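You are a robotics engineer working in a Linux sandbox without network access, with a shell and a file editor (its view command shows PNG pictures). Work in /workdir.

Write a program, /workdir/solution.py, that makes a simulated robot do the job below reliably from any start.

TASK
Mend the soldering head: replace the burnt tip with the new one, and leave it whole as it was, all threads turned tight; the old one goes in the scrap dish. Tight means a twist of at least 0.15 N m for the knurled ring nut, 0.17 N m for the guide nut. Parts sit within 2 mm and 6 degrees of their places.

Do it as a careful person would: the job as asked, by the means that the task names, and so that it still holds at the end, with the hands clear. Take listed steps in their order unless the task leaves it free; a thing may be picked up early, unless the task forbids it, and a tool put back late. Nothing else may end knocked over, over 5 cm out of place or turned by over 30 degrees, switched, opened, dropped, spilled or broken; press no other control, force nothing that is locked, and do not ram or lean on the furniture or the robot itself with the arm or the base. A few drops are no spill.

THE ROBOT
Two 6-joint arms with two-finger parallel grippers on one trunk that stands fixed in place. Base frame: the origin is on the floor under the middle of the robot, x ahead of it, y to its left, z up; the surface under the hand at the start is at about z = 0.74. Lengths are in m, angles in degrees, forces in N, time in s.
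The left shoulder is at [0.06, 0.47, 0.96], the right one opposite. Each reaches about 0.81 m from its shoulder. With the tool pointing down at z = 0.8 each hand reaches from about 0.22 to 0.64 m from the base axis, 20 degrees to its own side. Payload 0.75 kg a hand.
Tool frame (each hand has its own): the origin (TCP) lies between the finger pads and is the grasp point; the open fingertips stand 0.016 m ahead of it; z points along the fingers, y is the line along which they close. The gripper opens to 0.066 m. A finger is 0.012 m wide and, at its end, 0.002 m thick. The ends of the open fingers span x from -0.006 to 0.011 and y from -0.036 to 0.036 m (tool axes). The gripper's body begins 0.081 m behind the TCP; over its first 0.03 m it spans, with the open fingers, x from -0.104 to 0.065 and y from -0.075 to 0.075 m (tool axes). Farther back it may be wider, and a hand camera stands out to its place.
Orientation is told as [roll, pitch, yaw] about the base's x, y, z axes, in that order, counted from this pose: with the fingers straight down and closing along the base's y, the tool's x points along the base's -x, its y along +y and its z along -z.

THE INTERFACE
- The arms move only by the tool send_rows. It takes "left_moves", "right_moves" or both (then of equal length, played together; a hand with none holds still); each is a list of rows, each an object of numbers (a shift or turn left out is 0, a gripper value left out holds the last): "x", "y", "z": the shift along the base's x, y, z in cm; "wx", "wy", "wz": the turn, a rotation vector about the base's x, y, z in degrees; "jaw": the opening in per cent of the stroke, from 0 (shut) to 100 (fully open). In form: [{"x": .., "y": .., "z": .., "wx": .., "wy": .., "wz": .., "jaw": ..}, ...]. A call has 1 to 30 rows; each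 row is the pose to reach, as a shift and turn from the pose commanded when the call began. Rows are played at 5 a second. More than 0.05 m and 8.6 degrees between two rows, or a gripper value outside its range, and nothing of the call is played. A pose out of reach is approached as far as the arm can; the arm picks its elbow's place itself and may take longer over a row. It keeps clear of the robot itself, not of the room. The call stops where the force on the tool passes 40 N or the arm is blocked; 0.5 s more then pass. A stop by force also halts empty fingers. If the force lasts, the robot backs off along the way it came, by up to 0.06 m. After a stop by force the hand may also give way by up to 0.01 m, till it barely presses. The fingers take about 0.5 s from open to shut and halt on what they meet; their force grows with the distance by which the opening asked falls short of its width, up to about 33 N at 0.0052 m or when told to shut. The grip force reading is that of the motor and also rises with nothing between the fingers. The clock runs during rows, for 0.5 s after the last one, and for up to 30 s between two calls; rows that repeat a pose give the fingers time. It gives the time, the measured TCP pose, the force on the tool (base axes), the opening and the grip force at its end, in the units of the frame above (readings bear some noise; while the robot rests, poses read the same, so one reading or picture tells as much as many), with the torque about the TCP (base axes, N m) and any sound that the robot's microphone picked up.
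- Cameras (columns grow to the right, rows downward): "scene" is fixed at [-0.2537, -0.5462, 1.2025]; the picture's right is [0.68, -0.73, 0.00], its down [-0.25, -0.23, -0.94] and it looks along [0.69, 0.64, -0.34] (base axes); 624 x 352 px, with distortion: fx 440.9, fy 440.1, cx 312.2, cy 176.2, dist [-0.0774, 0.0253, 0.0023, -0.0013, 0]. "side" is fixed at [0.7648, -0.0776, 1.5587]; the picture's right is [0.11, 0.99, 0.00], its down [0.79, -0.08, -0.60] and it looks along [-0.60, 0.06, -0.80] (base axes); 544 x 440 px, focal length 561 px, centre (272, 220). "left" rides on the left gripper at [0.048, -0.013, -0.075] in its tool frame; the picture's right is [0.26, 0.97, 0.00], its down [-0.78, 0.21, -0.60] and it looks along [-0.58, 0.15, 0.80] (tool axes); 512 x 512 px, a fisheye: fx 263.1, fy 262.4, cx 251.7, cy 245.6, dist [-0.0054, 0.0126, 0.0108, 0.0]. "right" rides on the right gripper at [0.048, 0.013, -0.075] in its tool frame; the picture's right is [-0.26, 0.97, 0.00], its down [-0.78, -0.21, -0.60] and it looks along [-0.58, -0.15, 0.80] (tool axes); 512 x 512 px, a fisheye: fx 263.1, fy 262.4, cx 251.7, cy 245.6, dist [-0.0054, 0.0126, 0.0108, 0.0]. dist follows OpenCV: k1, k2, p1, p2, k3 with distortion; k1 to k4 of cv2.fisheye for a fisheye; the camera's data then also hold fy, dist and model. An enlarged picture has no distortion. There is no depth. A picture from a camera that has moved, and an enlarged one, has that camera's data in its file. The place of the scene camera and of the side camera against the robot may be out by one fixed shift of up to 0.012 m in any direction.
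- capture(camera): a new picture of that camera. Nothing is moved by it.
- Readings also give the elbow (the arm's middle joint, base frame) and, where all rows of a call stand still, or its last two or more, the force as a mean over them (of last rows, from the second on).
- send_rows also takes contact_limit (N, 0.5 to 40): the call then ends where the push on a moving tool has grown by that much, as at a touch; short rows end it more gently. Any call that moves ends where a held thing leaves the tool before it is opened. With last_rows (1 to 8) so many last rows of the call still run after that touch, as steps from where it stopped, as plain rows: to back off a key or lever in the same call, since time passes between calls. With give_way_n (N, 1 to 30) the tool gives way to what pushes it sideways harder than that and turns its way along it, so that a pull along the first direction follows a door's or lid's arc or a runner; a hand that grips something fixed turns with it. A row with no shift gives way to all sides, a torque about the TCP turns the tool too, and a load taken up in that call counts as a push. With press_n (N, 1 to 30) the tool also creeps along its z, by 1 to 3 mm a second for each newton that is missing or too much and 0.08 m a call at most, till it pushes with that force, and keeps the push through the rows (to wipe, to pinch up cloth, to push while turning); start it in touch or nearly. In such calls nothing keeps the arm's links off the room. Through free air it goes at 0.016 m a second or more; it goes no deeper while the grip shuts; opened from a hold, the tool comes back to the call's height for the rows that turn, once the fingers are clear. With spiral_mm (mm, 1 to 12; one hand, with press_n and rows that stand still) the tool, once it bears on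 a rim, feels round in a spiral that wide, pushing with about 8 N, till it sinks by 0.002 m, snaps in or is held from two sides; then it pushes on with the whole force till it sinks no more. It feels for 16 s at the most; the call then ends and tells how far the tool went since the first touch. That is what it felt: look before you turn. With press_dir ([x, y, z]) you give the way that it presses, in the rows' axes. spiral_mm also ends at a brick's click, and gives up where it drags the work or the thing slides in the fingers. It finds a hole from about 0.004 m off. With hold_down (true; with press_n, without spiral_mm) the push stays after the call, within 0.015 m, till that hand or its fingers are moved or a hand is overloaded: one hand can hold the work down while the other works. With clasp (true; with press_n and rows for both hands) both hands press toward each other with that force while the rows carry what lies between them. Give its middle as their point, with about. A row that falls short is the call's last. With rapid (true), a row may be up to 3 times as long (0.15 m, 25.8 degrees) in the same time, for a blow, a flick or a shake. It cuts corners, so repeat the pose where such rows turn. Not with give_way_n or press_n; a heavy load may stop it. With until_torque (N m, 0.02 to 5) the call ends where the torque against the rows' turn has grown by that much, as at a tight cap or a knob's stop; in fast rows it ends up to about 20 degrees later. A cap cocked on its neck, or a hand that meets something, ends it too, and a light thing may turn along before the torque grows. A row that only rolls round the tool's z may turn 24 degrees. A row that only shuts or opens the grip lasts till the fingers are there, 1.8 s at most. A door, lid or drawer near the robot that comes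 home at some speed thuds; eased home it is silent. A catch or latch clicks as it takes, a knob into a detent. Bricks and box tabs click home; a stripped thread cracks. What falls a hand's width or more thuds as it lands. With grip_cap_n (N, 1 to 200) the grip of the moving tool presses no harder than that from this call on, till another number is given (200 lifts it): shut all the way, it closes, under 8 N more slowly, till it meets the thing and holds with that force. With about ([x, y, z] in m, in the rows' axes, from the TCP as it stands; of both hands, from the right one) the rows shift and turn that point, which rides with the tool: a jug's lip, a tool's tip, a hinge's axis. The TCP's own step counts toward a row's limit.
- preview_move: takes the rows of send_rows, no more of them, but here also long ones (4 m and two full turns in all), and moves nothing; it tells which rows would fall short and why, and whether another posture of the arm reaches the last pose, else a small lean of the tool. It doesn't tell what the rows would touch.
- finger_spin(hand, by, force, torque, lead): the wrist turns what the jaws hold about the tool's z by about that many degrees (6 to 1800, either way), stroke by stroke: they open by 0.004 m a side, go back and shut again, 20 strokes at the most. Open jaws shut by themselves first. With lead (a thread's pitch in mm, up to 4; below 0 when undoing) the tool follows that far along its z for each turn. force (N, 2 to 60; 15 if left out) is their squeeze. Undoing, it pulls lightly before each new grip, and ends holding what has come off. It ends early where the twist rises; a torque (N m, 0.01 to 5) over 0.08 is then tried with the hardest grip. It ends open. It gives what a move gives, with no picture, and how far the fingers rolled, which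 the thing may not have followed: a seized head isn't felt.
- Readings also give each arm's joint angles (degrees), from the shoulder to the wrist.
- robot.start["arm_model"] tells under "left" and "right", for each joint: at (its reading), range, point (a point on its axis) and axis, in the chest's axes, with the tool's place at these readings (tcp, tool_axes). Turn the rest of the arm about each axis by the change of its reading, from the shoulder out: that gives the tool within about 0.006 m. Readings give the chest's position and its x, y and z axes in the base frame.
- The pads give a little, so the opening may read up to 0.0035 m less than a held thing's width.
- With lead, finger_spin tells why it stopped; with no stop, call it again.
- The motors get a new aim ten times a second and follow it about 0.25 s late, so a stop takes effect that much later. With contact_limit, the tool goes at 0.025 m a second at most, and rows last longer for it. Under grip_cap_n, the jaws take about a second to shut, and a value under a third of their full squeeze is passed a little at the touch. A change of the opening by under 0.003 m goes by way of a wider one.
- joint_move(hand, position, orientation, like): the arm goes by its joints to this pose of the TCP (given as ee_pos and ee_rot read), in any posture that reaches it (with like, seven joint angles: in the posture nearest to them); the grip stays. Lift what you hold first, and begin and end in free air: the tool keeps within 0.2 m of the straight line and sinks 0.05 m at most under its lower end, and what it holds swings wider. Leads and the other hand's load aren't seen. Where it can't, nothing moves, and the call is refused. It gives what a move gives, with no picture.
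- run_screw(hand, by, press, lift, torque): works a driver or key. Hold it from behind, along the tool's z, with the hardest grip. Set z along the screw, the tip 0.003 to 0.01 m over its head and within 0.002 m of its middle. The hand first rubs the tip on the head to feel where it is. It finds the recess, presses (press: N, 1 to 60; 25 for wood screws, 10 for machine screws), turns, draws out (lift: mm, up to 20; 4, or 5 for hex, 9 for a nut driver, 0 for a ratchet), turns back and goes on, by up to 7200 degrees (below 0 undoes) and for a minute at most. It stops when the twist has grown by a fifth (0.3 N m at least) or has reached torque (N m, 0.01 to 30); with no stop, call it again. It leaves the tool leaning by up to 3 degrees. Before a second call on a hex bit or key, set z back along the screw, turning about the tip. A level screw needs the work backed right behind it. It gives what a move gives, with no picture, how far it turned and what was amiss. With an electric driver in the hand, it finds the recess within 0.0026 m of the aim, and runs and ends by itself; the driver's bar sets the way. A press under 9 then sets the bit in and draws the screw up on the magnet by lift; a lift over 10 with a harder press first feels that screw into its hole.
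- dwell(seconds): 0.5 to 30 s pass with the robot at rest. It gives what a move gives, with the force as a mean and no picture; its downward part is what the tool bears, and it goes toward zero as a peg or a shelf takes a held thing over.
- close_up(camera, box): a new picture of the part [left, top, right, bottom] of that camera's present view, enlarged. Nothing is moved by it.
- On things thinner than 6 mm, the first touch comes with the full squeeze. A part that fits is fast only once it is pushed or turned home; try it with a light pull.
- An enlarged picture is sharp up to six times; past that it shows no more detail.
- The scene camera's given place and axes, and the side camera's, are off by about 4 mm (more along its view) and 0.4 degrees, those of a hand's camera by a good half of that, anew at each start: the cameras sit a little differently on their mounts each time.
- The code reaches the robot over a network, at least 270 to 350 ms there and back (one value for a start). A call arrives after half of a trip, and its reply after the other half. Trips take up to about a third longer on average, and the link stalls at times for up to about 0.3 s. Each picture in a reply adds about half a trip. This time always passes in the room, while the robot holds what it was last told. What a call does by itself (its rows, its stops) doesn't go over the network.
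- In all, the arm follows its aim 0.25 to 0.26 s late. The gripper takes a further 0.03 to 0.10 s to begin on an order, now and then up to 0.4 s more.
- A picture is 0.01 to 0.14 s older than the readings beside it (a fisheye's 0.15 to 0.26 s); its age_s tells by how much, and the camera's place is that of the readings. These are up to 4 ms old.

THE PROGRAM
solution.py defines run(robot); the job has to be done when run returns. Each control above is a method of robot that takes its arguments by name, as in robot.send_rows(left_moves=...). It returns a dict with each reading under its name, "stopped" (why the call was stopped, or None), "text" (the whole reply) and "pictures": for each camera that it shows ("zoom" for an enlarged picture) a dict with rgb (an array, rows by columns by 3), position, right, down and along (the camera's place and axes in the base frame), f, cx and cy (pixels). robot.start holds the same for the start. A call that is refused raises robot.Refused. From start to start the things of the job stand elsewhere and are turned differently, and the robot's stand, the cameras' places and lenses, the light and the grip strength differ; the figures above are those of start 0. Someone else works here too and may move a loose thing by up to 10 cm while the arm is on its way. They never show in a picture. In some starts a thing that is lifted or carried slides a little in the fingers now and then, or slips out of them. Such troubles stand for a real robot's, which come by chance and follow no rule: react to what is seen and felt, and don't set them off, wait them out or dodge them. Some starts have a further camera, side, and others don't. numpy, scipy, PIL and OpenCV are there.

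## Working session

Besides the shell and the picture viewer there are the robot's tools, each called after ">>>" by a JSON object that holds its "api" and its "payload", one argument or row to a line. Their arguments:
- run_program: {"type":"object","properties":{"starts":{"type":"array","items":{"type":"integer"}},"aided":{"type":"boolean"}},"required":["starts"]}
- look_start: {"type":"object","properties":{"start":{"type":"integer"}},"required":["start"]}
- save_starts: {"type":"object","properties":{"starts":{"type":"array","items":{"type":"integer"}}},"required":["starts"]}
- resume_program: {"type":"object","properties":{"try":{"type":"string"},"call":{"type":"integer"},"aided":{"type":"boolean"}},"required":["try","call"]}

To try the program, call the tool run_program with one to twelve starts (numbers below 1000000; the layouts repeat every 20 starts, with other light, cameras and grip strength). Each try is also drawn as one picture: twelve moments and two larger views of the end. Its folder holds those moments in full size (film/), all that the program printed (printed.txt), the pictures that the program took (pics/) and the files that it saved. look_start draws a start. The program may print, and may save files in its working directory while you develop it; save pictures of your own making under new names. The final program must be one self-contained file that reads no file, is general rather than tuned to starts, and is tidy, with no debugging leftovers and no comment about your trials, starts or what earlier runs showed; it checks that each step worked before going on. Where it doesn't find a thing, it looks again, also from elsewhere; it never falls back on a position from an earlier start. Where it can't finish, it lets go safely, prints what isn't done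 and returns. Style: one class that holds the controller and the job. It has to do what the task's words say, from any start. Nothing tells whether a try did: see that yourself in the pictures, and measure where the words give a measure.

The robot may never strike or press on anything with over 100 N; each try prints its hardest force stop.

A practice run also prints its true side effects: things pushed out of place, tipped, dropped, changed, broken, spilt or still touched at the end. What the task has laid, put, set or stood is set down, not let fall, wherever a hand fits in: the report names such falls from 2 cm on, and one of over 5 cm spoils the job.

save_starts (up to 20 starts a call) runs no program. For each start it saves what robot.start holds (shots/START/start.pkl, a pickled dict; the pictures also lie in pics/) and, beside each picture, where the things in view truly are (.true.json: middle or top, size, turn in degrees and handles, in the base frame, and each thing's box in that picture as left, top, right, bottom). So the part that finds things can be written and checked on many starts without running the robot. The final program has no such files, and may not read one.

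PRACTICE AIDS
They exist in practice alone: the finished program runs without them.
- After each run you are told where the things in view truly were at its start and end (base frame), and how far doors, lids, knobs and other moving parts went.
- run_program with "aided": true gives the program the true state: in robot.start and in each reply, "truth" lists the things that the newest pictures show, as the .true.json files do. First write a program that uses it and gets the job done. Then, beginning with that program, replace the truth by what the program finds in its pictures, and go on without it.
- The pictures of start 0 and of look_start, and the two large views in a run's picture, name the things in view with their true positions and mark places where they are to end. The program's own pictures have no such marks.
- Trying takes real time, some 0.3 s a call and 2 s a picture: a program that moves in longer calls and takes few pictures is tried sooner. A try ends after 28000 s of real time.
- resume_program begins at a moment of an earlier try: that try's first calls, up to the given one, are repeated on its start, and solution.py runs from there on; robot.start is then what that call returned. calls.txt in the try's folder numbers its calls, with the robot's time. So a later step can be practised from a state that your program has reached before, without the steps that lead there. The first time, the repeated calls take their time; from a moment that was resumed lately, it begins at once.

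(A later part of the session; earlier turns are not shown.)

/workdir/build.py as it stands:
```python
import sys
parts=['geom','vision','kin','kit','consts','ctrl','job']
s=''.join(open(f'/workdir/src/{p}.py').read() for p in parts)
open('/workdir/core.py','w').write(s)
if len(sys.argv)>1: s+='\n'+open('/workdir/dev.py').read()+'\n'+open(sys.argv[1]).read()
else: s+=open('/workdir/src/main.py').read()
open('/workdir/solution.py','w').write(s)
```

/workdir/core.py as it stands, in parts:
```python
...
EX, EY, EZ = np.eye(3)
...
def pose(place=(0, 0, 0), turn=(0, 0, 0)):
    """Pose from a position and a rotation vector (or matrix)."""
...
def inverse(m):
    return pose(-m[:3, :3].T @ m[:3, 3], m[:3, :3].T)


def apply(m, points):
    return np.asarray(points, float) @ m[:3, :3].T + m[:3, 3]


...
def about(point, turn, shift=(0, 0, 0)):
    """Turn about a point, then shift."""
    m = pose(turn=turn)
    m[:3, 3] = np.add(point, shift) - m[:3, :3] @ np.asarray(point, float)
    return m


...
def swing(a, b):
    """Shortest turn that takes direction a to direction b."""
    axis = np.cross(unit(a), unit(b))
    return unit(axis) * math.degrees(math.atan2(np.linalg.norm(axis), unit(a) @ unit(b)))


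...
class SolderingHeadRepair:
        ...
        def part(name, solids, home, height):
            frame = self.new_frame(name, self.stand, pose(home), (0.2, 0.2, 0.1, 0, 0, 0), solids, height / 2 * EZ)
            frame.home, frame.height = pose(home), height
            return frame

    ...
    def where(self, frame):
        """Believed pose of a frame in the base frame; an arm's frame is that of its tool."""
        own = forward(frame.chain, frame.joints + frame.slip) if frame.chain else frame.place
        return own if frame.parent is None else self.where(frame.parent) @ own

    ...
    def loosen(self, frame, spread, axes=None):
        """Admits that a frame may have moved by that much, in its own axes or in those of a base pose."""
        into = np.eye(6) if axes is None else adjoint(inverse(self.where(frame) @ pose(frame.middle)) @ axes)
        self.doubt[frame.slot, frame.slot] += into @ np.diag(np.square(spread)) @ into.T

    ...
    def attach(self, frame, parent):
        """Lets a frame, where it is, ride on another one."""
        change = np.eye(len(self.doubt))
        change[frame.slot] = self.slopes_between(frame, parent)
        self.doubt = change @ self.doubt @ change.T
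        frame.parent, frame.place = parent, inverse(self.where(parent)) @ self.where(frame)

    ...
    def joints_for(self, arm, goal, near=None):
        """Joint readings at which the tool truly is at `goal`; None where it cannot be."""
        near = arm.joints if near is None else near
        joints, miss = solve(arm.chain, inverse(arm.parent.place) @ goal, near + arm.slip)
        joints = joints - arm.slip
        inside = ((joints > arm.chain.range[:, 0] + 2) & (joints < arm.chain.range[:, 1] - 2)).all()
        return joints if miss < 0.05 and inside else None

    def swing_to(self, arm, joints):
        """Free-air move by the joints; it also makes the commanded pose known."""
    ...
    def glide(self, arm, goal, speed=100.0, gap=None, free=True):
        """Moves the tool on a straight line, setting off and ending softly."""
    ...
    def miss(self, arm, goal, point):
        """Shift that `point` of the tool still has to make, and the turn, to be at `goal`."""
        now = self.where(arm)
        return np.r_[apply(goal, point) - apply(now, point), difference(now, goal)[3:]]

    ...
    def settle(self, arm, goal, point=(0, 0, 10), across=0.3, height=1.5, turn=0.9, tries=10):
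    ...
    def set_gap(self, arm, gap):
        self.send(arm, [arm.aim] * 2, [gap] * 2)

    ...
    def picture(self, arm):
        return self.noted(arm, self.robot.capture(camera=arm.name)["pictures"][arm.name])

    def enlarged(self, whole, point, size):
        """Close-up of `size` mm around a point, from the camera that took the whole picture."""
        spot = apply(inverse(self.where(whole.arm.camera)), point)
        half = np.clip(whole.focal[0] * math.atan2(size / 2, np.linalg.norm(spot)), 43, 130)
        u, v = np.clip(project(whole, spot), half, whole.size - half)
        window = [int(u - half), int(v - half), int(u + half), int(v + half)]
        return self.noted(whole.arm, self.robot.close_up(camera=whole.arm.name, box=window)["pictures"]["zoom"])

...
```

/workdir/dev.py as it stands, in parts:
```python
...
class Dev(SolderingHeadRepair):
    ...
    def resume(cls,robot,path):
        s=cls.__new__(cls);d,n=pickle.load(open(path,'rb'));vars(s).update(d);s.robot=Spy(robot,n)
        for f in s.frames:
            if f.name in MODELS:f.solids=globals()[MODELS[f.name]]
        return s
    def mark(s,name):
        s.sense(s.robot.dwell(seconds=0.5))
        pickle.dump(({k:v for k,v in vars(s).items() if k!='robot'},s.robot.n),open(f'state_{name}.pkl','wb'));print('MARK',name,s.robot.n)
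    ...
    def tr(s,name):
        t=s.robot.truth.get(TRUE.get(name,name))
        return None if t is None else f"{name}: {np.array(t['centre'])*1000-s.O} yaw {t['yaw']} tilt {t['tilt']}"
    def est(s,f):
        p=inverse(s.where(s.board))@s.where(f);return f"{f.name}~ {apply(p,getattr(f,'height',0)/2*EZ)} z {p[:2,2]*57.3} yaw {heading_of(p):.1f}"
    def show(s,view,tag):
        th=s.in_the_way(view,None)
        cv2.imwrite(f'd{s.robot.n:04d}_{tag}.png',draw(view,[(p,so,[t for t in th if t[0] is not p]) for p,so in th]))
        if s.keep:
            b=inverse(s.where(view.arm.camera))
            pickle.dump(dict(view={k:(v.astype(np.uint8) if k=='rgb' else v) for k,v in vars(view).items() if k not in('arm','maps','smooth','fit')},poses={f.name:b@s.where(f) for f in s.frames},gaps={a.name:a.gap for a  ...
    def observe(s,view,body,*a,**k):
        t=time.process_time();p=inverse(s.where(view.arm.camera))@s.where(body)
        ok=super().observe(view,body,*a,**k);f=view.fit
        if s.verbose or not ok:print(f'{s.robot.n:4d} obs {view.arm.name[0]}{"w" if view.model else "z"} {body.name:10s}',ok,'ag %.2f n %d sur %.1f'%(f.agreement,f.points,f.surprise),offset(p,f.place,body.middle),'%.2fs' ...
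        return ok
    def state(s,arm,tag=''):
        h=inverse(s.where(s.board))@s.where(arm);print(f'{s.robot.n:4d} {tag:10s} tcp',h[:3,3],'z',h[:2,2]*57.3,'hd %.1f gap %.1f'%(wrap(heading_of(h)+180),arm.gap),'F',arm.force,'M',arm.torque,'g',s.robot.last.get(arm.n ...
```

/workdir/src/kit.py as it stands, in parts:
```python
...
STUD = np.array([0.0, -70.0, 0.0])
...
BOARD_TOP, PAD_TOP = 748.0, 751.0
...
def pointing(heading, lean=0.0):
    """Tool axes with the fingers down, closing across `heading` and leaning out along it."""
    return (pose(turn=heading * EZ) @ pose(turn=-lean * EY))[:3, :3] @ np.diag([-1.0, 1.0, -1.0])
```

>>> {"api": "run_program", "payload": {
  "starts": [2],
  "aided": true
}}

```text
start 2: the program ran to its end; ended at 347 s after 126 calls; force stops 0; side effects: none; picture: runs/014_start2/film.png
truly, at the start (base frame, m): new tip middle [0.4, -0.09, 0.778], turned -90.0 degrees; tip sleeve middle [0.35, 0.09, 0.852], turned -90.0 degrees; wire guide middle [0.35, 0.048, 0.878], turned -90.0 degrees; knurled ring nut middle [0.35, 0.09, 0.833], turned -90.0 degrees; guide nut middle [0.35, 0.02, 0.865], turned -90.0 degrees; burnt tip middle [0.35, 0.09, 0.862], turned -90.0 degrees; scrap dish top [0.33, -0.123, 0.752], turned 86.0 degrees; service stand middle [0.35, 0.09, 0.809], turned -90.0 degrees; brown kit board middle [0.35, 0.07, 0.751], turned -90.0 degrees; scrap dish middle [0.33, -0.123, 0.758], turned 86.0 degrees; soldering head leaflet middle [0.613, -0.011, 0.873], turned -93.0 degrees
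truly, at the end (base frame, m): new tip middle [0.4, -0.09, 0.778], turned -90.0 degrees; tip sleeve middle [0.345, 0.087, 0.852], turned -92.0 degrees; wire guide middle [0.343, 0.045, 0.878], turned -92.0 degrees; knurled ring nut middle [0.345, 0.087, 0.833], turned -92.0 degrees; guide nut middle [0.342, 0.017, 0.871], turned 81.0 degrees; burnt tip middle [0.345, 0.087, 0.862], turned -92.0 degrees; scrap dish top [0.33, -0.123, 0.752], turned 87.0 degrees; service stand middle [0.345, 0.087, 0.809], turned -92.0 degrees; brown kit board middle [0.35, 0.07, 0.751], turned -90.0 degrees; scrap dish middle [0.33, -0.123, 0.758], turned 87.0 degrees; soldering head leaflet middle [0.613, -0.011, 0.873], turned -93.0 degrees
3  0.01] 0.04s
  59 obs lz guide nut  True ag 0.59 n 458 sur 2.6 [ 0.12 -0.33  0.19  0.61 -0.32  0.04] 0.07s
settle False 10 [ 0.11 -0.55  0.71 -0.02 -0.03  0.16]
15 guide nut: [ -6. -73. 871.] yaw -27.0 tilt 0 guide nut~ [ -6.67 -72.17 872.28] z [0. 0.] yaw -2.1 
   stand: [ -4.  -2. 809.] yaw -92.0 tilt 0 stand~ [-4.21 -1.59  0.  ] z [0. 0.] yaw -2.1
MARK k15 70
  75 obs lw stand      True ag 0.59 n 392 sur 1.8 [-0.59 -0.   -0.47 -0.    0.04 -0.48] 0.05s
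  75 obs lw board      True ag 0.72 n 226 sur 1.6 [-0.01 -0.03  0.5  -0.02  0.    0.02] 0.04s
  76 obs lz guide nut  True ag 0.58 n 456 sur 3.7 [ 0.38  0.17 -1.87  0.52 -0.26  0.09] 0.08s
settle True 7 [-0.14 -0.16 -0.16 -0.   -0.01 -0.14]
19 guide nut: [ -7. -72. 871.] yaw -164.0 tilt 0 guide nut~ [ -7.34 -71.96 872.2 ] z [0. 0.] yaw -2.5 
   stand: [ -4.  -3. 809.] yaw -92.0 tilt 0 stand~ [-4.52 -1.45  0.  ] z [0. 0.] yaw -2.5
  88 obs lw stand      True ag 0.57 n 391 sur 1.8 [-0.47 -0.46 -0.46 -0.01  0.04 -0.5 ] 0.05s
  88 obs lw board      True ag 0.70 n 224 sur 2.1 [ 0.3  -0.01  0.59 -0.02 -0.04  0.01] 0.04s
  89 obs lz guide nut  True ag 0.58 n 454 sur 3.1 [ 0.1  -0.38 -1.72  0.63 -0.16  0.05] 0.08s
settle True 3 [-0.12 -0.05  1.37  0.13  0.13 -0.37]
23 guide nut: [ -8. -73. 871.] yaw 44.0 tilt 0 guide nut~ [ -8.4  -72.45 872.52] z [0. 0.] yaw -3.0 
   stand: [ -5.  -3. 809.] yaw -93.0 tilt 0 stand~ [-5.06 -1.89  0.  ] z [0. 0.] yaw -3.0
MARK k23 93
  98 obs lw stand      True ag 0.56 n 395 sur 1.4 [-0.45 -0.06 -0.43 -0.01  0.03 -0.06] 0.05s
  98 obs lw board      True ag 0.71 n 227 sur 2.0 [-0.06 -0.08  0.59 -0.03  0.01  0.  ] 0.04s
  99 obs lz guide nut  True ag 0.59 n 450 sur 3.4 [-0.2  -0.09 -1.96  0.63 -0.27 -0.04] 0.07s
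settle False 10 [-0.64  0.28  1.07  0.25  0.31 -0.05]
27 guide nut: [ -8. -73. 871.] yaw -111.0 tilt 0 guide nut~ [ -8.83 -72.33 872.55] z [0. 0.] yaw -3.1 
   stand: [ -5.  -3. 809.] yaw -92.0 tilt 0 stand~ [-5.34 -1.79  0.  ] z [0. 0.] yaw -3.1
 114 obs lw stand      True ag 0.57 n 391 sur 1.2 [-0.3  -0.46 -0.36 -0.01  0.03  0.05] 0.05s
 114 obs lw board      True ag 0.71 n 228 sur 2.2 [ 0.14 -0.16  0.66 -0.04 -0.02 -0.  ] 0.04s
 115 obs lz guide nut  True ag 0.60 n 451 sur 3.7 [ 0.44 -0.29 -1.84  0.64 -0.15  0.1 ] 0.07s
settle False 10 [ 0.69 -0.27  4.16 -0.22 -0.1   0.01]
31 guide nut: [ -8. -73. 871.] yaw 81.0 tilt 0 guide nut~ [ -8.75 -72.73 872.59] z [0. 0.] yaw -2.9 
   stand: [ -5.  -3. 809.] yaw -92.0 tilt 0 stand~ [-5.62 -2.12  0.  ] z [0. 0.] yaw -2.9
MARK end 126
```

```bash
cd /workdir && tail -5 runs/014_start2/calls.txt | cut -c1-300; head -32 runs/014_start2/printed.txt; cat > exp8.py <<'EOF'
def run(robot):
    s=Dev.resume(robot,'/workdir/runs/014_start2/state_end.pkl');L,R=s.arms
    S=lambda:s.where(s.stand)
    at=lambda z,hd:S()@pose(STUD+z*EZ,pointing(hd))
    print('lags',L.lags,'joints',L.joints,'aim-q',L.aim-L.joints)
    send=s.send
    def spy(arm,aims,*a,**k):
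        q=arm.joints;r=send(arm,aims,*a,**k);print('   far-q0',aims[-2 if len(aims)>1 else 0]-q,'dq',arm.joints-q,'z %.1f'%s.where(arm)[2,3]);return r
    s.send=spy
    for z in (885,890,886,892):
        g=at(z,-125);print('goal',z,s.joints_for(L,g)-L.joints)
        print(s.settle(L,g,tries=6),s.miss(L,g,(0,0,10)),L.lags[:,:3].ravel())
EOF
python build.py exp8.py
```

```text
122 340.2 s send_rows
123 342.1 s send_rows
124 343.8 s send_rows
125 345.6 s send_rows
126 347.0 s dwell
   2 obs lz left       True ag 0.68 n 253 sur 2.1 [-3.39  0.32  2.21  0.1   0.03  0.23] 0.10s
   2 obs lw stand      True ag 0.70 n 177 sur 1.3 [-12.4    3.86   0.64  -0.78   2.55  -0.13] 0.23s
   2 obs lw board      True ag 0.76 n 311 sur 2.6 [ 0.17  2.37  2.66  0.87  0.53 -0.54] 0.05s
   4 obs rz right      True ag 0.69 n 246 sur 1.8 [ 0.31  2.98 -2.13 -0.11  0.04 -0.04] 0.09s
   4 obs rw stand      True ag 0.52 n 216 sur 1.0 [-7.88 10.75  5.69  1.14 -0.65  0.53] 0.20s
   4 obs rw board      True ag 0.71 n 345 sur 3.3 [ 1.05 -0.93  0.33 -0.1  -0.42  1.11] 0.04s
   7 obs lw stand      True ag 0.58 n 312 sur 1.6 [-2.58  1.73  0.27  0.16 -0.27 -0.1 ] 0.08s
   7 obs lw board      True ag 0.74 n 518 sur 4.7 [-1.26 -1.22  2.08 -0.64 -0.02 -0.16] 0.05s
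   9 obs lw stand      True ag 0.68 n 334 sur 1.5 [-0.88  0.33 -0.83  0.12  0.19 -0.09] 0.04s
   9 obs lw board      True ag 0.71 n 227 sur 2.8 [ 0.19 -0.52  0.59 -0.28 -0.15 -0.  ] 0.04s
  11 obs lw stand      True ag 0.62 n 376 sur 2.3 [ 0.03  0.27 -1.16 -0.05  0.1  -0.2 ] 0.04s
  11 obs lw board      True ag 0.70 n 206 sur 3.0 [ 0.09 -0.29  1.05 -0.13 -0.02  0.07] 0.03s
  12 obs lz guide nut  True ag 0.57 n 459 sur 3.8 [-0.1  -0.43  1.31  0.61 -0.29 -0.04] 0.08s
settle True 2 [ 0.06 -0.19  0.69  0.05  0.08  0.39]
settle True 2 [ 0.1  -0.05 -0.98 -0.06  0.04 -0.02]
  18 obs lw stand      True ag 0.58 n 370 sur 2.0 [ 0.08  0.11 -0.72  0.01  0.04 -0.06] 0.05s
  18 obs lw board      True ag 0.68 n 194 sur 2.0 [ 0.03 -0.15  0.61 -0.06  0.    0.03] 0.04s
  19 obs lz guide nut  True ag 0.59 n 463 sur 3.4 [ 0.11 -0.08  0.84  0.71 -0.24 -0.02] 0.08s
settle True 6 [ 0.02 -0.07  0.17  0.09  0.07 -0.05]
MARK nut 26
  31 obs lw stand      True ag 0.56 n 365 sur 1.4 [-0.21  0.45 -0.4  -0.02  0.04  0.05] 0.05s
  31 obs lw board      True ag 0.69 n 198 sur 0.7 [ 0.   -0.01  0.21 -0.01  0.    0.01] 0.04s
  32 obs lz guide nut  True ag 0.56 n 457 sur 3.0 [ 0.34 -0.37  0.53  0.61 -0.27  0.06] 0.07s
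settle True 2 [ 0.14  0.04  0.03 -0.04  0.07  0.06]
3 guide nut: [  0. -70. 866.] yaw 110.0 tilt 0 guide nut~ [ -0.33 -70.07 867.12] z [0. 0.] yaw -0.1 
   stand: [  0.   0. 809.] yaw -90.0 tilt 0 stand~ [-0.25  0.44  0.  ] z [0. 0.] yaw -0.1
  39 obs lw stand      True ag 0.51 n 362 sur 2.9 [-1.7  -0.84 -0.61 -0.04 -0.   -0.62] 0.05s
  39 obs lw board      True ag 0.70 n 188 sur 1.0 [ 0.05  0.02  0.29 -0.01 -0.    0.  ] 0.04s
  40 obs lz guide nut  True ag 0.60 n 459 sur 2.5 [-0.43  0.02  0.04  0.57 -0.19 -0.1 ] 0.07s
settle True 3 [ 0.03 -0.01 -1.45  0.19 -0.39 -0.07]
7 guide nut: [ -2. -71. 868.] yaw -58.0 tilt 0 guide nut~ [ -2.83 -70.81 868.82] z [0. 0.] yaw -0.8 
   stand: [ -2.  -1. 809.] yaw -91.0 tilt 0 stand~ [-1.76 -0.31  0.  ] z [0. 0.] yaw -0.8
```

>>> {"api": "resume_program", "payload": {
  "try": "014_start2",
  "call": 126,
  "aided": true
}}

```text
start 2: the program ran to its end; ended at 375 s after 20 calls; force stops 0; side effects: none; picture: runs/015_start2/film.png
truly, at the start (base frame, m): new tip middle [0.4, -0.09, 0.778], turned -90.0 degrees; tip sleeve middle [0.35, 0.09, 0.852], turned -90.0 degrees; wire guide middle [0.35, 0.048, 0.878], turned -90.0 degrees; knurled ring nut middle [0.35, 0.09, 0.833], turned -90.0 degrees; guide nut middle [0.35, 0.02, 0.865], turned -90.0 degrees; burnt tip middle [0.35, 0.09, 0.862], turned -90.0 degrees; scrap dish top [0.33, -0.123, 0.752], turned 86.0 degrees; service stand middle [0.35, 0.09, 0.809], turned -90.0 degrees; brown kit board middle [0.35, 0.07, 0.751], turned -90.0 degrees; scrap dish middle [0.33, -0.123, 0.758], turned 86.0 degrees; soldering head leaflet middle [0.613, -0.011, 0.873], turned -93.0 degrees
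truly, at the end (base frame, m): new tip middle [0.4, -0.09, 0.778], turned -90.0 degrees; tip sleeve middle [0.345, 0.087, 0.852], turned -92.0 degrees; wire guide middle [0.343, 0.045, 0.878], turned -92.0 degrees; knurled ring nut middle [0.345, 0.087, 0.833], turned -92.0 degrees; guide nut middle [0.342, 0.017, 0.871], turned 81.0 degrees; burnt tip middle [0.345, 0.087, 0.862], turned -92.0 degrees; scrap dish top [0.33, -0.123, 0.752], turned 87.0 degrees; service stand middle [0.345, 0.087, 0.809], turned -92.0 degrees; brown kit board middle [0.35, 0.07, 0.751], turned -90.0 degrees; scrap dish middle [0.33, -0.123, 0.758], turned 87.0 degrees; soldering head leaflet middle [0.613, -0.011, 0.873], turned -93.0 degrees
] aim-q [-0.06 -1.34 -0.84  0.12  0.41 -0.11]
goal 885 [-0.06 -0.14 -0.41  0.06  0.41 -0.06]
   far-q0 [-0.23 -2.32 -1.13  0.25  0.58 -0.11] dq [-0.05  0.   -0.75  0.05  0.62 -0.14] z 885.3
   far-q0 [-0.01 -1.38  0.02 -0.16  0.3   0.32] dq [-0.01 -0.05  0.02 -0.19  0.72  0.34] z 885.7
   far-q0 [-0.01 -1.32 -0.    0.37 -0.86 -0.44] dq [ 0.03  0.04 -0.08  0.11 -0.2  -0.4 ] z 885.7
   far-q0 [-0.04 -1.36  0.07  0.26 -0.57  0.4 ] dq [-0.03 -0.07  0.14  0.39 -0.19  0.08] z 885.7
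   far-q0 [-0.   -1.29 -0.06 -0.45 -0.53  0.32] dq [ 0.02  0.04 -0.11 -0.31  0.05  0.28] z 885.8
   far-q0 [-0.02 -1.33  0.04 -0.19 -0.46 -0.39] dq [-0.04 -0.01  0.01 -0.05 -0.09 -0.43] z 885.9
False [-0.13 -0.48 -0.93 -0.23 -0.09  0.19] [-0.17 -2.18 -0.64  0.17 -0.28  0.09]
goal 890 [ 0.02 -0.33 -0.18  0.05  0.27  0.2 ]
   far-q0 [ 0.02 -2.52 -0.82 -0.13  0.41  0.42] dq [ 0.01 -0.31  0.18 -0.15 -0.03  0.24] z 887.9
   far-q0 [-0.01 -1.25 -1.08  0.39  0.48 -0.03] dq [ 0.04 -0.02 -0.02  0.26  0.17  0.09] z 888.3
   far-q0 [-0.19 -1.21 -1.14 -0.19  0.33 -0.07] dq [-0.    0.09 -0.46 -0.23  0.34 -0.04] z 889.8
   far-q0 [-0.02 -1.33 -0.24  0.29 -0.38  0.06] dq [-0.02 -0.1   0.16  0.29 -0.16  0.02] z 889.9
   far-q0 [-0.   -1.23 -0.4  -0.26 -0.4  -0.29] dq [ 0.03  0.03 -0.08 -0.23  0.02 -0.13] z 890.0
True [-0.05 -0.15 -0.07 -0.1   0.06  0.07] [-0.17 -2.19 -0.78  0.17 -0.28  0.09]
goal 886 [-0.03  0.18  0.47  0.11 -0.7   0.03]
   far-q0 [-0.2  -0.11  0.56  0.29 -0.99 -0.16] dq [ 0.    0.05  0.77  0.13 -0.76 -0.05] z 885.6
   far-q0 [-0.03 -1.11 -0.65 -0.24 -0.57  0.34] dq [ 0.01  0.02 -0.06 -0.17 -0.54  0.34] z 885.7
   far-q0 [-0.04 -1.13 -0.59  0.22  0.5  -0.39] dq [-0.04  0.   -0.17  0.2   0.53 -0.57] z 886.5
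True [ 0.17  0.18 -0.57  0.11  0.01  0.3 ] [-0.17 -2.19 -0.78  0.17 -0.22  0.01]
goal 892 [-0.01 -0.19 -0.71 -0.05  1.    0.3 ]
   far-q0 [-0.01 -2.38 -1.49  0.02  1.17  0.52] dq [ 0.02 -0.3  -0.63 -0.06  1.04  0.26] z 892.5
   far-q0 [-0.02 -1.1  -0.47 -0.17 -0.4   0.05] dq [-0.02 -0.04 -0.11 -0.16 -0.01  0.02] z 893.4
   far-q0 [-0.   -0.08 -0.35  0.35 -0.39  0.04] dq [ 0.05  0.29 -0.17  0.16  0.04  0.02] z 891.6
   far-q0 [-0.05 -1.33 -0.22 -0.27  0.29  0.31] dq [-0.04  0.02 -0.09 -0.14  0.63 -0.  ] z 891.8
   far-q0 [-0.01 -1.35 -0.14  0.29 -0.69  0.31] dq [ 0.   -0.04  0.01  0.02 -0.29  0.29] z 892.2
   far-q0 [-0.01 -1.31 -0.14  0.27 -0.4  -0.45] dq [-0.   -0.   -0.02  0.18 -0.03 -0.33] z 892.3
False [ 0.38  0.02 -0.33 -0.15 -0.15  0.06] [-0.17 -2.14 -0.8   0.17 -0.22  0.01]
```

```bash
cd /workdir && cat > exp8.py <<'EOF'
def run(robot):
    s=Dev.resume(robot,'/workdir/runs/014_start2/state_end.pkl');L,R=s.arms
    S=lambda:s.where(s.stand)
    at=lambda z,hd:S()@pose(STUD+z*EZ,pointing(hd))
    s.glide(L,at(930,-125))
    E=np.eye(6)
    for how in ('rows','joint'):
        s.swing_to(L,L.aim);a0=L.aim.copy();q0=L.joints
        print(how)
        for k in [0,1,2,3,4,5,6,5,4,3,2,1,0]:
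            a=a0+E[4]*0.15*k;t=s.robot.last['t']
            if how=='rows':s.send(L,[a])
            else:s.swing_to(L,a)
            print('%.2f'%(0.15*k),L.joints-q0,np.array(s.robot.last['left_joint angles']),'%.1f'%(s.robot.last['t']-t))
    print(s.robot.last['text'])
EOF
python build.py exp8.py
```

```text
(no output)
```

>>> {"api": "resume_program", "payload": {
  "try": "014_start2",
  "call": 126,
  "aided": true
}}

```text
start 2: the program ran to its end; ended at 381 s after 29 calls; force stops 0; side effects: none; picture: runs/016_start2/film.png
truly, at the start (base frame, m): new tip middle [0.4, -0.09, 0.778], turned -90.0 degrees; tip sleeve middle [0.35, 0.09, 0.852], turned -90.0 degrees; wire guide middle [0.35, 0.048, 0.878], turned -90.0 degrees; knurled ring nut middle [0.35, 0.09, 0.833], turned -90.0 degrees; guide nut middle [0.35, 0.02, 0.865], turned -90.0 degrees; burnt tip middle [0.35, 0.09, 0.862], turned -90.0 degrees; scrap dish top [0.33, -0.123, 0.752], turned 86.0 degrees; service stand middle [0.35, 0.09, 0.809], turned -90.0 degrees; brown kit board middle [0.35, 0.07, 0.751], turned -90.0 degrees; scrap dish middle [0.33, -0.123, 0.758], turned 86.0 degrees; soldering head leaflet middle [0.613, -0.011, 0.873], turned -93.0 degrees
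truly, at the end (base frame, m): new tip middle [0.4, -0.09, 0.778], turned -90.0 degrees; tip sleeve middle [0.345, 0.087, 0.852], turned -92.0 degrees; wire guide middle [0.343, 0.045, 0.878], turned -92.0 degrees; knurled ring nut middle [0.345, 0.087, 0.833], turned -92.0 degrees; guide nut middle [0.342, 0.017, 0.871], turned 81.0 degrees; burnt tip middle [0.345, 0.087, 0.862], turned -92.0 degrees; scrap dish top [0.33, -0.123, 0.752], turned 87.0 degrees; service stand middle [0.345, 0.087, 0.809], turned -92.0 degrees; brown kit board middle [0.35, 0.07, 0.751], turned -90.0 degrees; scrap dish middle [0.33, -0.123, 0.758], turned 87.0 degrees; soldering head leaflet middle [0.613, -0.011, 0.873], turned -93.0 degrees
02 -0.24 -0.02] [ 56.5  39.4   0.   55.7   1.9  88.2 -72.4] 1.1
0.75 [ 0.01 -0.17  1.11  0.02 -0.21 -0.01] [ 56.5  39.4   0.   55.7   1.9  88.3 -72.4] 1.1
0.60 [ 0.07 -0.19  0.49 -0.03  0.24  0.07] [ 56.5  39.4   0.   55.    1.9  88.7 -72.3] 1.1
0.45 [ 0.07 -0.19  0.47 -0.03  0.25  0.07] [ 56.5  39.3   0.   55.    1.9  88.7 -72.3] 1.2
0.30 [ 0.05 -0.14  0.83 -0.   -0.38  0.03] [ 56.5  39.3   0.   55.5   1.9  88.  -72.3] 1.2
0.15 [ 0.06 -0.12  0.78 -0.   -0.35  0.04] [ 56.5  39.3   0.   55.5   1.9  88.  -72.3] 1.1
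0.00 [ 0.04 -0.05  0.24  0.07 -0.32  0.03] [ 56.5  39.3   0.   55.1   1.9  88.  -72.3] 1.1
joint
0.00 [-0.   -0.   -0.03 -0.    0.03  0.  ] [ 56.5  39.3   0.   55.    1.9  88.  -72.3] 1.1
0.15 [-0.   -0.   -0.03 -0.    0.03  0.  ] [ 56.5  39.3   0.   55.    1.9  88.  -72.3] 1.1
0.30 [-0.   -0.   -0.03  0.    0.03  0.  ] [ 56.5  39.3   0.   55.    2.   88.  -72.3] 1.1
0.45 [ 0.03 -0.16  0.62 -0.   -0.14  0.02] [ 56.5  39.3   0.   55.4   1.9  88.  -72.3] 1.1
0.60 [ 0.03 -0.16  0.59 -0.   -0.11  0.02] [ 56.6  39.3   0.   55.4   1.9  88.  -72.3] 1.1
0.75 [ 0.03 -0.2   0.65 -0.   -0.14  0.02] [ 56.5  39.3   0.   55.4   1.9  88.  -72.3] 1.1
0.90 [ 0.03 -0.17  0.71 -0.26  0.28  0.05] [ 56.6  39.3   0.   55.6   1.8  88.4 -72.3] 1.2
0.75 [ 0.04 -0.21  0.55 -0.26  0.48  0.06] [ 56.6  39.3   0.   55.3   1.8  88.6 -72.3] 1.1
0.60 [ 0.05 -0.2   0.47 -0.26  0.55  0.07] [ 56.6  39.3   0.   55.3   1.8  88.6 -72.3] 1.1
0.45 [ 0.03 -0.25  0.81 -0.19 -0.19  0.04] [ 56.6  39.3   0.   55.5   1.8  88.  -72.3] 1.2
0.30 [ 0.04 -0.22  0.77 -0.19 -0.17  0.04] [ 56.6  39.3   0.   55.5   1.8  88.  -72.3] 1.2
0.15 [ 0.03 -0.19  0.67 -0.19 -0.11  0.04] [ 56.6  39.3   0.   55.5   1.8  88.  -72.3] 1.1
0.00 [ 0.04 -0.17  0.6  -0.19 -0.05  0.05] [ 56.6  39.3   0.   55.5   1.8  88.  -72.3] 1.1
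t: 381.0
left_ee_pos: [0.3441, 0.0281, 0.9304]
left_ee_rot: [-3.2, -0.9, -128.7]
left_contact_force: [-1.8, 2.6, -2.3]
left_wrist_torque: [-0.1, -0.06, 0.0]
left_finger_gap: 0.0325
left_gripper_force: 0.0
left_joint angles: [56.6, 39.3, 0.0, 55.5, 1.8, 88.0, -72.3]
left_elbow: [0.19, 0.273, 1.1551]
right_ee_pos: [0.4135, -0.4073, 1.0542]
right_ee_rot: [-0.3, 0.9, 0.1]
right_contact_force: [0.2, 0.7, -0.6]
right_wrist_torque: [0.0, -0.01, 0.01]
right_finger_gap: 0.066
right_gripper_force: 0.1
right_joint angles: [10.1, 0.5, 0.0, 90.6, -0.1, 89.9, 10.0]
right_elbow: [0.1208, -0.459, 1.259]
chest position: [-0.0001, 0.0002, 0.9599]
chest axes: [[1.0, 0.0, 0.0], [0.0, 1.0, 0.0], [0.0, 0.0, 1.0]]
```

```bash
cd /workdir && cat >> dev.py <<'EOF'
    def S(s):return s.where(s.stand)
    def B(s):return s.where(s.board)
    def lk(s,arm,tag,*zoom,size=None):
        v=s.picture(arm);s.observe(v,s.stand);s.observe(v,s.board);s.show(v,tag)
        for p in zoom:
            if isinstance(p,tuple):z=s.enlarged(v,apply(s.S(),p[:3]),p[3])
            else:z=s.enlarged(v,apply(s.where(p),p.middle),size or max(50,p.height*1.6));s.observe(z,p)
            s.show(z,tag+'z')
    def st(s,arm,g,**k):
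        n=s.robot.n;ok=s.settle(arm,g,**k);print('settle',ok,s.robot.n-n,s.miss(arm,g,k.get('point',(0,0,10))))
    def took(s,arm,part):
        s.set_gap(arm,0);s.state(arm,'shut');s.attach(part,arm);s.loosen(part,(0.5,0.5,0.5,1,2,1),s.where(arm))
    def up(s,arm,dz,speed=30):
        s.glide(arm,pose(dz*EZ)@s.where(arm),speed,free=False);s.state(arm,'up')
    def goal(s,arm,part,place):
        return place@inverse(part.place)
EOF
cat > exp9.py <<'EOF'
def run(robot):
    s=Dev.resume(robot,'/workdir/runs/014_start2/state_end.pkl');L,R=s.arms;s.verbose=True
    n=s.guide_nut;n.place=pose(STUD+864*EZ)
    at=lambda z,hd:s.S()@pose(STUD+z*EZ,pointing(hd))
    s.lk(L,'a');s.st(L,at(884,-125),across=0.5)
    s.took(L,n);s.up(L,30);s.lk(L,'nutup',n);print(s.tr('guide nut'),s.est(n))
    s.up(L,50,100)
    def put(part,x,y,z,hd,gap):
        g=s.B()@pose((x,y,z),pointing(hd));h=s.where(L);p=s.where(part)
        R_=g[:3,:3]@h[:3,:3].T
        place=pose(g[:3,3],R_@p[:3,:3]);place=about(place[:3,3],swing(place[:3,2],EZ))@place
        gl=lambda dz:pose(dz*EZ)@s.goal(L,part,place)
        s.glide(L,gl(h[2,3]-gl(0)[2,3]),150);s.glide(L,gl(25),100);s.lk(L,'over',part);s.st(L,gl(8),across=1.5)
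        s.glide(L,gl(-2),20,free=False);s.state(L,'down');print('miss',s.miss(L,gl(0),(0,0,10)))
        s.attach(part,s.board);s.set_gap(L,gap);s.up(L,30);s.loosen(part,(1,1,1,1,1,1));s.lk(L,'laid',part);print(s.tr(part.name),s.est(part))
    put(n,-60,145,PAD_TOP,0,36)
    s.up(L,140,150)
    g=s.guide;gp=lambda dz:s.where(g)@pose((0,16,18.5+dz),pointing(-90))
    s.glide(L,gp(80),150,gap=32);s.lk(L,'g0',(0,-60,860,60));s.glide(L,gp(30),60);s.lk(L,'g1',g,size=90);s.st(L,gp(20),across=0.6);s.glide(L,gp(0),30);s.st(L,gp(0),across=0.5)
    s.lk(L,'g2',g,size=90);s.took(L,g);s.up(L,35);s.lk(L,'gup',g,(0,-60,860,50),size=90);print(s.tr('wire guide'),s.est(g));s.up(L,50,100)
    put(g,0,150,PAD_TOP,-90,32)
    s.up(L,170,150)
    s.mark('guide')
    r=s.ring_nut;rp=lambda z,hd:s.S()@pose(z*EZ,pointing(hd))
    s.glide(L,rp(930,0),150,gap=38);s.lk(L,'r0',(0,-60,860,50),r);s.glide(L,rp(880,-130),60);s.lk(L,'r1',r);s.st(L,rp(865,-130),across=0.6);s.glide(L,rp(843,-130),30);s.st(L,rp(843,-130));s.lk(L,'r2',r);s.st(L,rp(843,-130))
    s.mark('ring')
    E6=np.eye(6)[5]
    s.set_gap(L,0);s.state(L,'shut')
    for k in range(3):
        s.send(L,[L.aim+E6*1.0]);s.state(L,'loosen')
    s.send(L,[L.aim-E6*3]*2,[35,35])
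    for k in range(20):
        a=L.aim;go=[a+E6*x for x in np.linspace(0,180,10)[1:]];back=[a+E6*x for x in np.linspace(180,0,10)[1:]]
        s.send(L,[a,a]+go+go[-1:]*3+back+[a],[20]*12+[34]*12)
        if k%4==3:
            s.loosen(s.stand,(1,1,0,0,0,0.5));r.place=r.place@pose(1*EZ);s.loosen(r,(0.1,0.1,1.5,0,0,0))
            s.lk(L,'e',r);z=r.place[2,3]+18;s.st(L,rp(z,-130),across=0.4)
            print(k,s.tr('ring nut'),s.est(r),'\n  ',s.tr('stand'),s.est(s.stand))
    s.mark('end')
EOF
python build.py exp9.py
```

```text
(no output)
```

>>> {"api": "resume_program", "payload": {
  "try": "014_start2",
  "call": 126,
  "aided": true
}}

```text
start 2: the program ran to its end; ended at 668 s after 148 calls; force stops 0; side effects: none; picture: runs/017_start2/film.png
truly, at the start (base frame, m): new tip middle [0.4, -0.09, 0.778], turned -90.0 degrees; tip sleeve middle [0.35, 0.09, 0.852], turned -90.0 degrees; wire guide middle [0.35, 0.048, 0.878], turned -90.0 degrees; knurled ring nut middle [0.35, 0.09, 0.833], turned -90.0 degrees; guide nut middle [0.35, 0.02, 0.865], turned -90.0 degrees; burnt tip middle [0.35, 0.09, 0.862], turned -90.0 degrees; scrap dish top [0.33, -0.123, 0.752], turned 86.0 degrees; service stand middle [0.35, 0.09, 0.809], turned -90.0 degrees; brown kit board middle [0.35, 0.07, 0.751], turned -90.0 degrees; scrap dish middle [0.33, -0.123, 0.758], turned 86.0 degrees; soldering head leaflet middle [0.613, -0.011, 0.873], turned -93.0 degrees
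truly, at the end (base frame, m): new tip middle [0.4, -0.09, 0.778], turned -90.0 degrees; tip sleeve middle [0.345, 0.087, 0.852], turned -91.0 degrees; wire guide middle [0.354, 0.266, 0.781], turned -91.0 degrees; knurled ring nut middle [0.345, 0.087, 0.837], turned -100.0 degrees; guide nut middle [0.291, 0.235, 0.758], turned -149.0 degrees; burnt tip middle [0.344, 0.087, 0.862], turned -92.0 degrees; scrap dish top [0.33, -0.123, 0.752], turned 87.0 degrees; service stand middle [0.345, 0.087, 0.809], turned -92.0 degrees; brown kit board middle [0.35, 0.07, 0.751], turned -90.0 degrees; scrap dish middle [0.33, -0.123, 0.758], turned 87.0 degrees; soldering head leaflet middle [0.613, -0.011, 0.873], turned -93.0 degrees
 247 sur 2.0 [ 0.23  0.39  0.13  0.07 -0.04 -0.01] 0.04s
 218 obs lz ring nut   True ag 0.59 n 451 sur 0.8 [ 0.09  0.22  0.38  0.14 -0.01 -0.02] 0.10s
settle True 4 [-0.03 -0.22  0.48 -0.02  0.12  0.19]
3 ring nut: [ -5.  -3. 835.] yaw -99.0 tilt 0 ring nut~ [ -5.49  -3.31 834.23] z [0. 0.] yaw -2.4 
   stand: [ -5.  -3. 809.] yaw -92.0 tilt 0 stand~ [-5.34 -3.33  0.  ] z [0. 0.] yaw -2.4
 227 obs lw stand      True ag 0.67 n 388 sur 0.8 [-0.23 -0.06 -0.12 -0.04 -0.01 -0.05] 0.05s
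 227 obs lw board      True ag 0.72 n 252 sur 1.1 [-0.09  0.24  0.12  0.04  0.02  0.  ] 0.04s
 228 obs lz ring nut   True ag 0.62 n 450 sur 1.1 [ 0.17  0.26  1.04  0.07 -0.09 -0.  ] 0.10s
settle False 10 [ 0.33 -0.45  0.25  0.17 -0.21  0.52]
7 ring nut: [ -5.  -3. 836.] yaw -100.0 tilt 0 ring nut~ [ -5.54  -3.46 835.99] z [0. 0.] yaw -2.5 
   stand: [ -5.  -3. 809.] yaw -92.0 tilt 0 stand~ [-5.44 -3.5   0.  ] z [0. 0.] yaw -2.5
 243 obs lw stand      True ag 0.68 n 387 sur 0.7 [ 0.08 -0.12 -0.07 -0.04 -0.01 -0.02] 0.05s
 243 obs lw board      True ag 0.74 n 254 sur 1.0 [ 0.06  0.17  0.17  0.03 -0.01  0.  ] 0.04s
 244 obs lz ring nut   True ag 0.61 n 452 sur 1.3 [0.06 0.39 0.69 0.13 0.14 0.  ] 0.10s
settle True 3 [-0.03 -0.01  1.01  0.12 -0.01  0.19]
11 ring nut: [ -5.  -3. 837.] yaw -101.0 tilt 0 ring nut~ [ -5.52  -3.5  837.36] z [0. 0.] yaw -2.5 
   stand: [ -5.  -3. 809.] yaw -92.0 tilt 0 stand~ [-5.42 -3.63  0.  ] z [0. 0.] yaw -2.5
 252 obs lw stand      True ag 0.66 n 385 sur 0.7 [-0.08  0.03 -0.09 -0.04 -0.01 -0.01] 0.05s
 252 obs lw board      True ag 0.74 n 256 sur 0.4 [ 0.    0.07  0.06  0.01  0.   -0.01] 0.04s
 253 obs lz ring nut   True ag 0.62 n 449 sur 1.1 [ 0.07  0.17 -0.79  0.18  0.17  0.02] 0.09s
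settle True 8 [ 0.1   0.2   0.77 -0.02  0.13  0.08]
15 ring nut: [ -5.  -3. 837.] yaw -101.0 tilt 0 ring nut~ [ -5.56  -3.41 837.49] z [0. 0.] yaw -2.6 
   stand: [ -5.  -3. 809.] yaw -92.0 tilt 0 stand~ [-5.48 -3.57  0.  ] z [0. 0.] yaw -2.6
 266 obs lw stand      True ag 0.68 n 381 sur 0.6 [ 0.17 -0.11 -0.04 -0.04 -0.01 -0.02] 0.05s
 266 obs lw board      True ag 0.74 n 254 sur 0.5 [ 0.09  0.04  0.08  0.02 -0.01 -0.  ] 0.04s
 267 obs lz ring nut   True ag 0.64 n 449 sur 1.9 [ 0.05  0.51 -0.93  0.19  0.16 -0.  ] 0.10s
settle True 6 [-0.27  0.07 -0.57  0.05  0.05 -0.04]
19 ring nut: [ -5.  -3. 837.] yaw -100.0 tilt 0 ring nut~ [ -5.5   -3.26 837.24] z [0. 0.] yaw -2.6 
   stand: [ -5.  -3. 809.] yaw -92.0 tilt 0 stand~ [-5.41 -3.56  0.  ] z [0. 0.] yaw -2.6
MARK end 274
```

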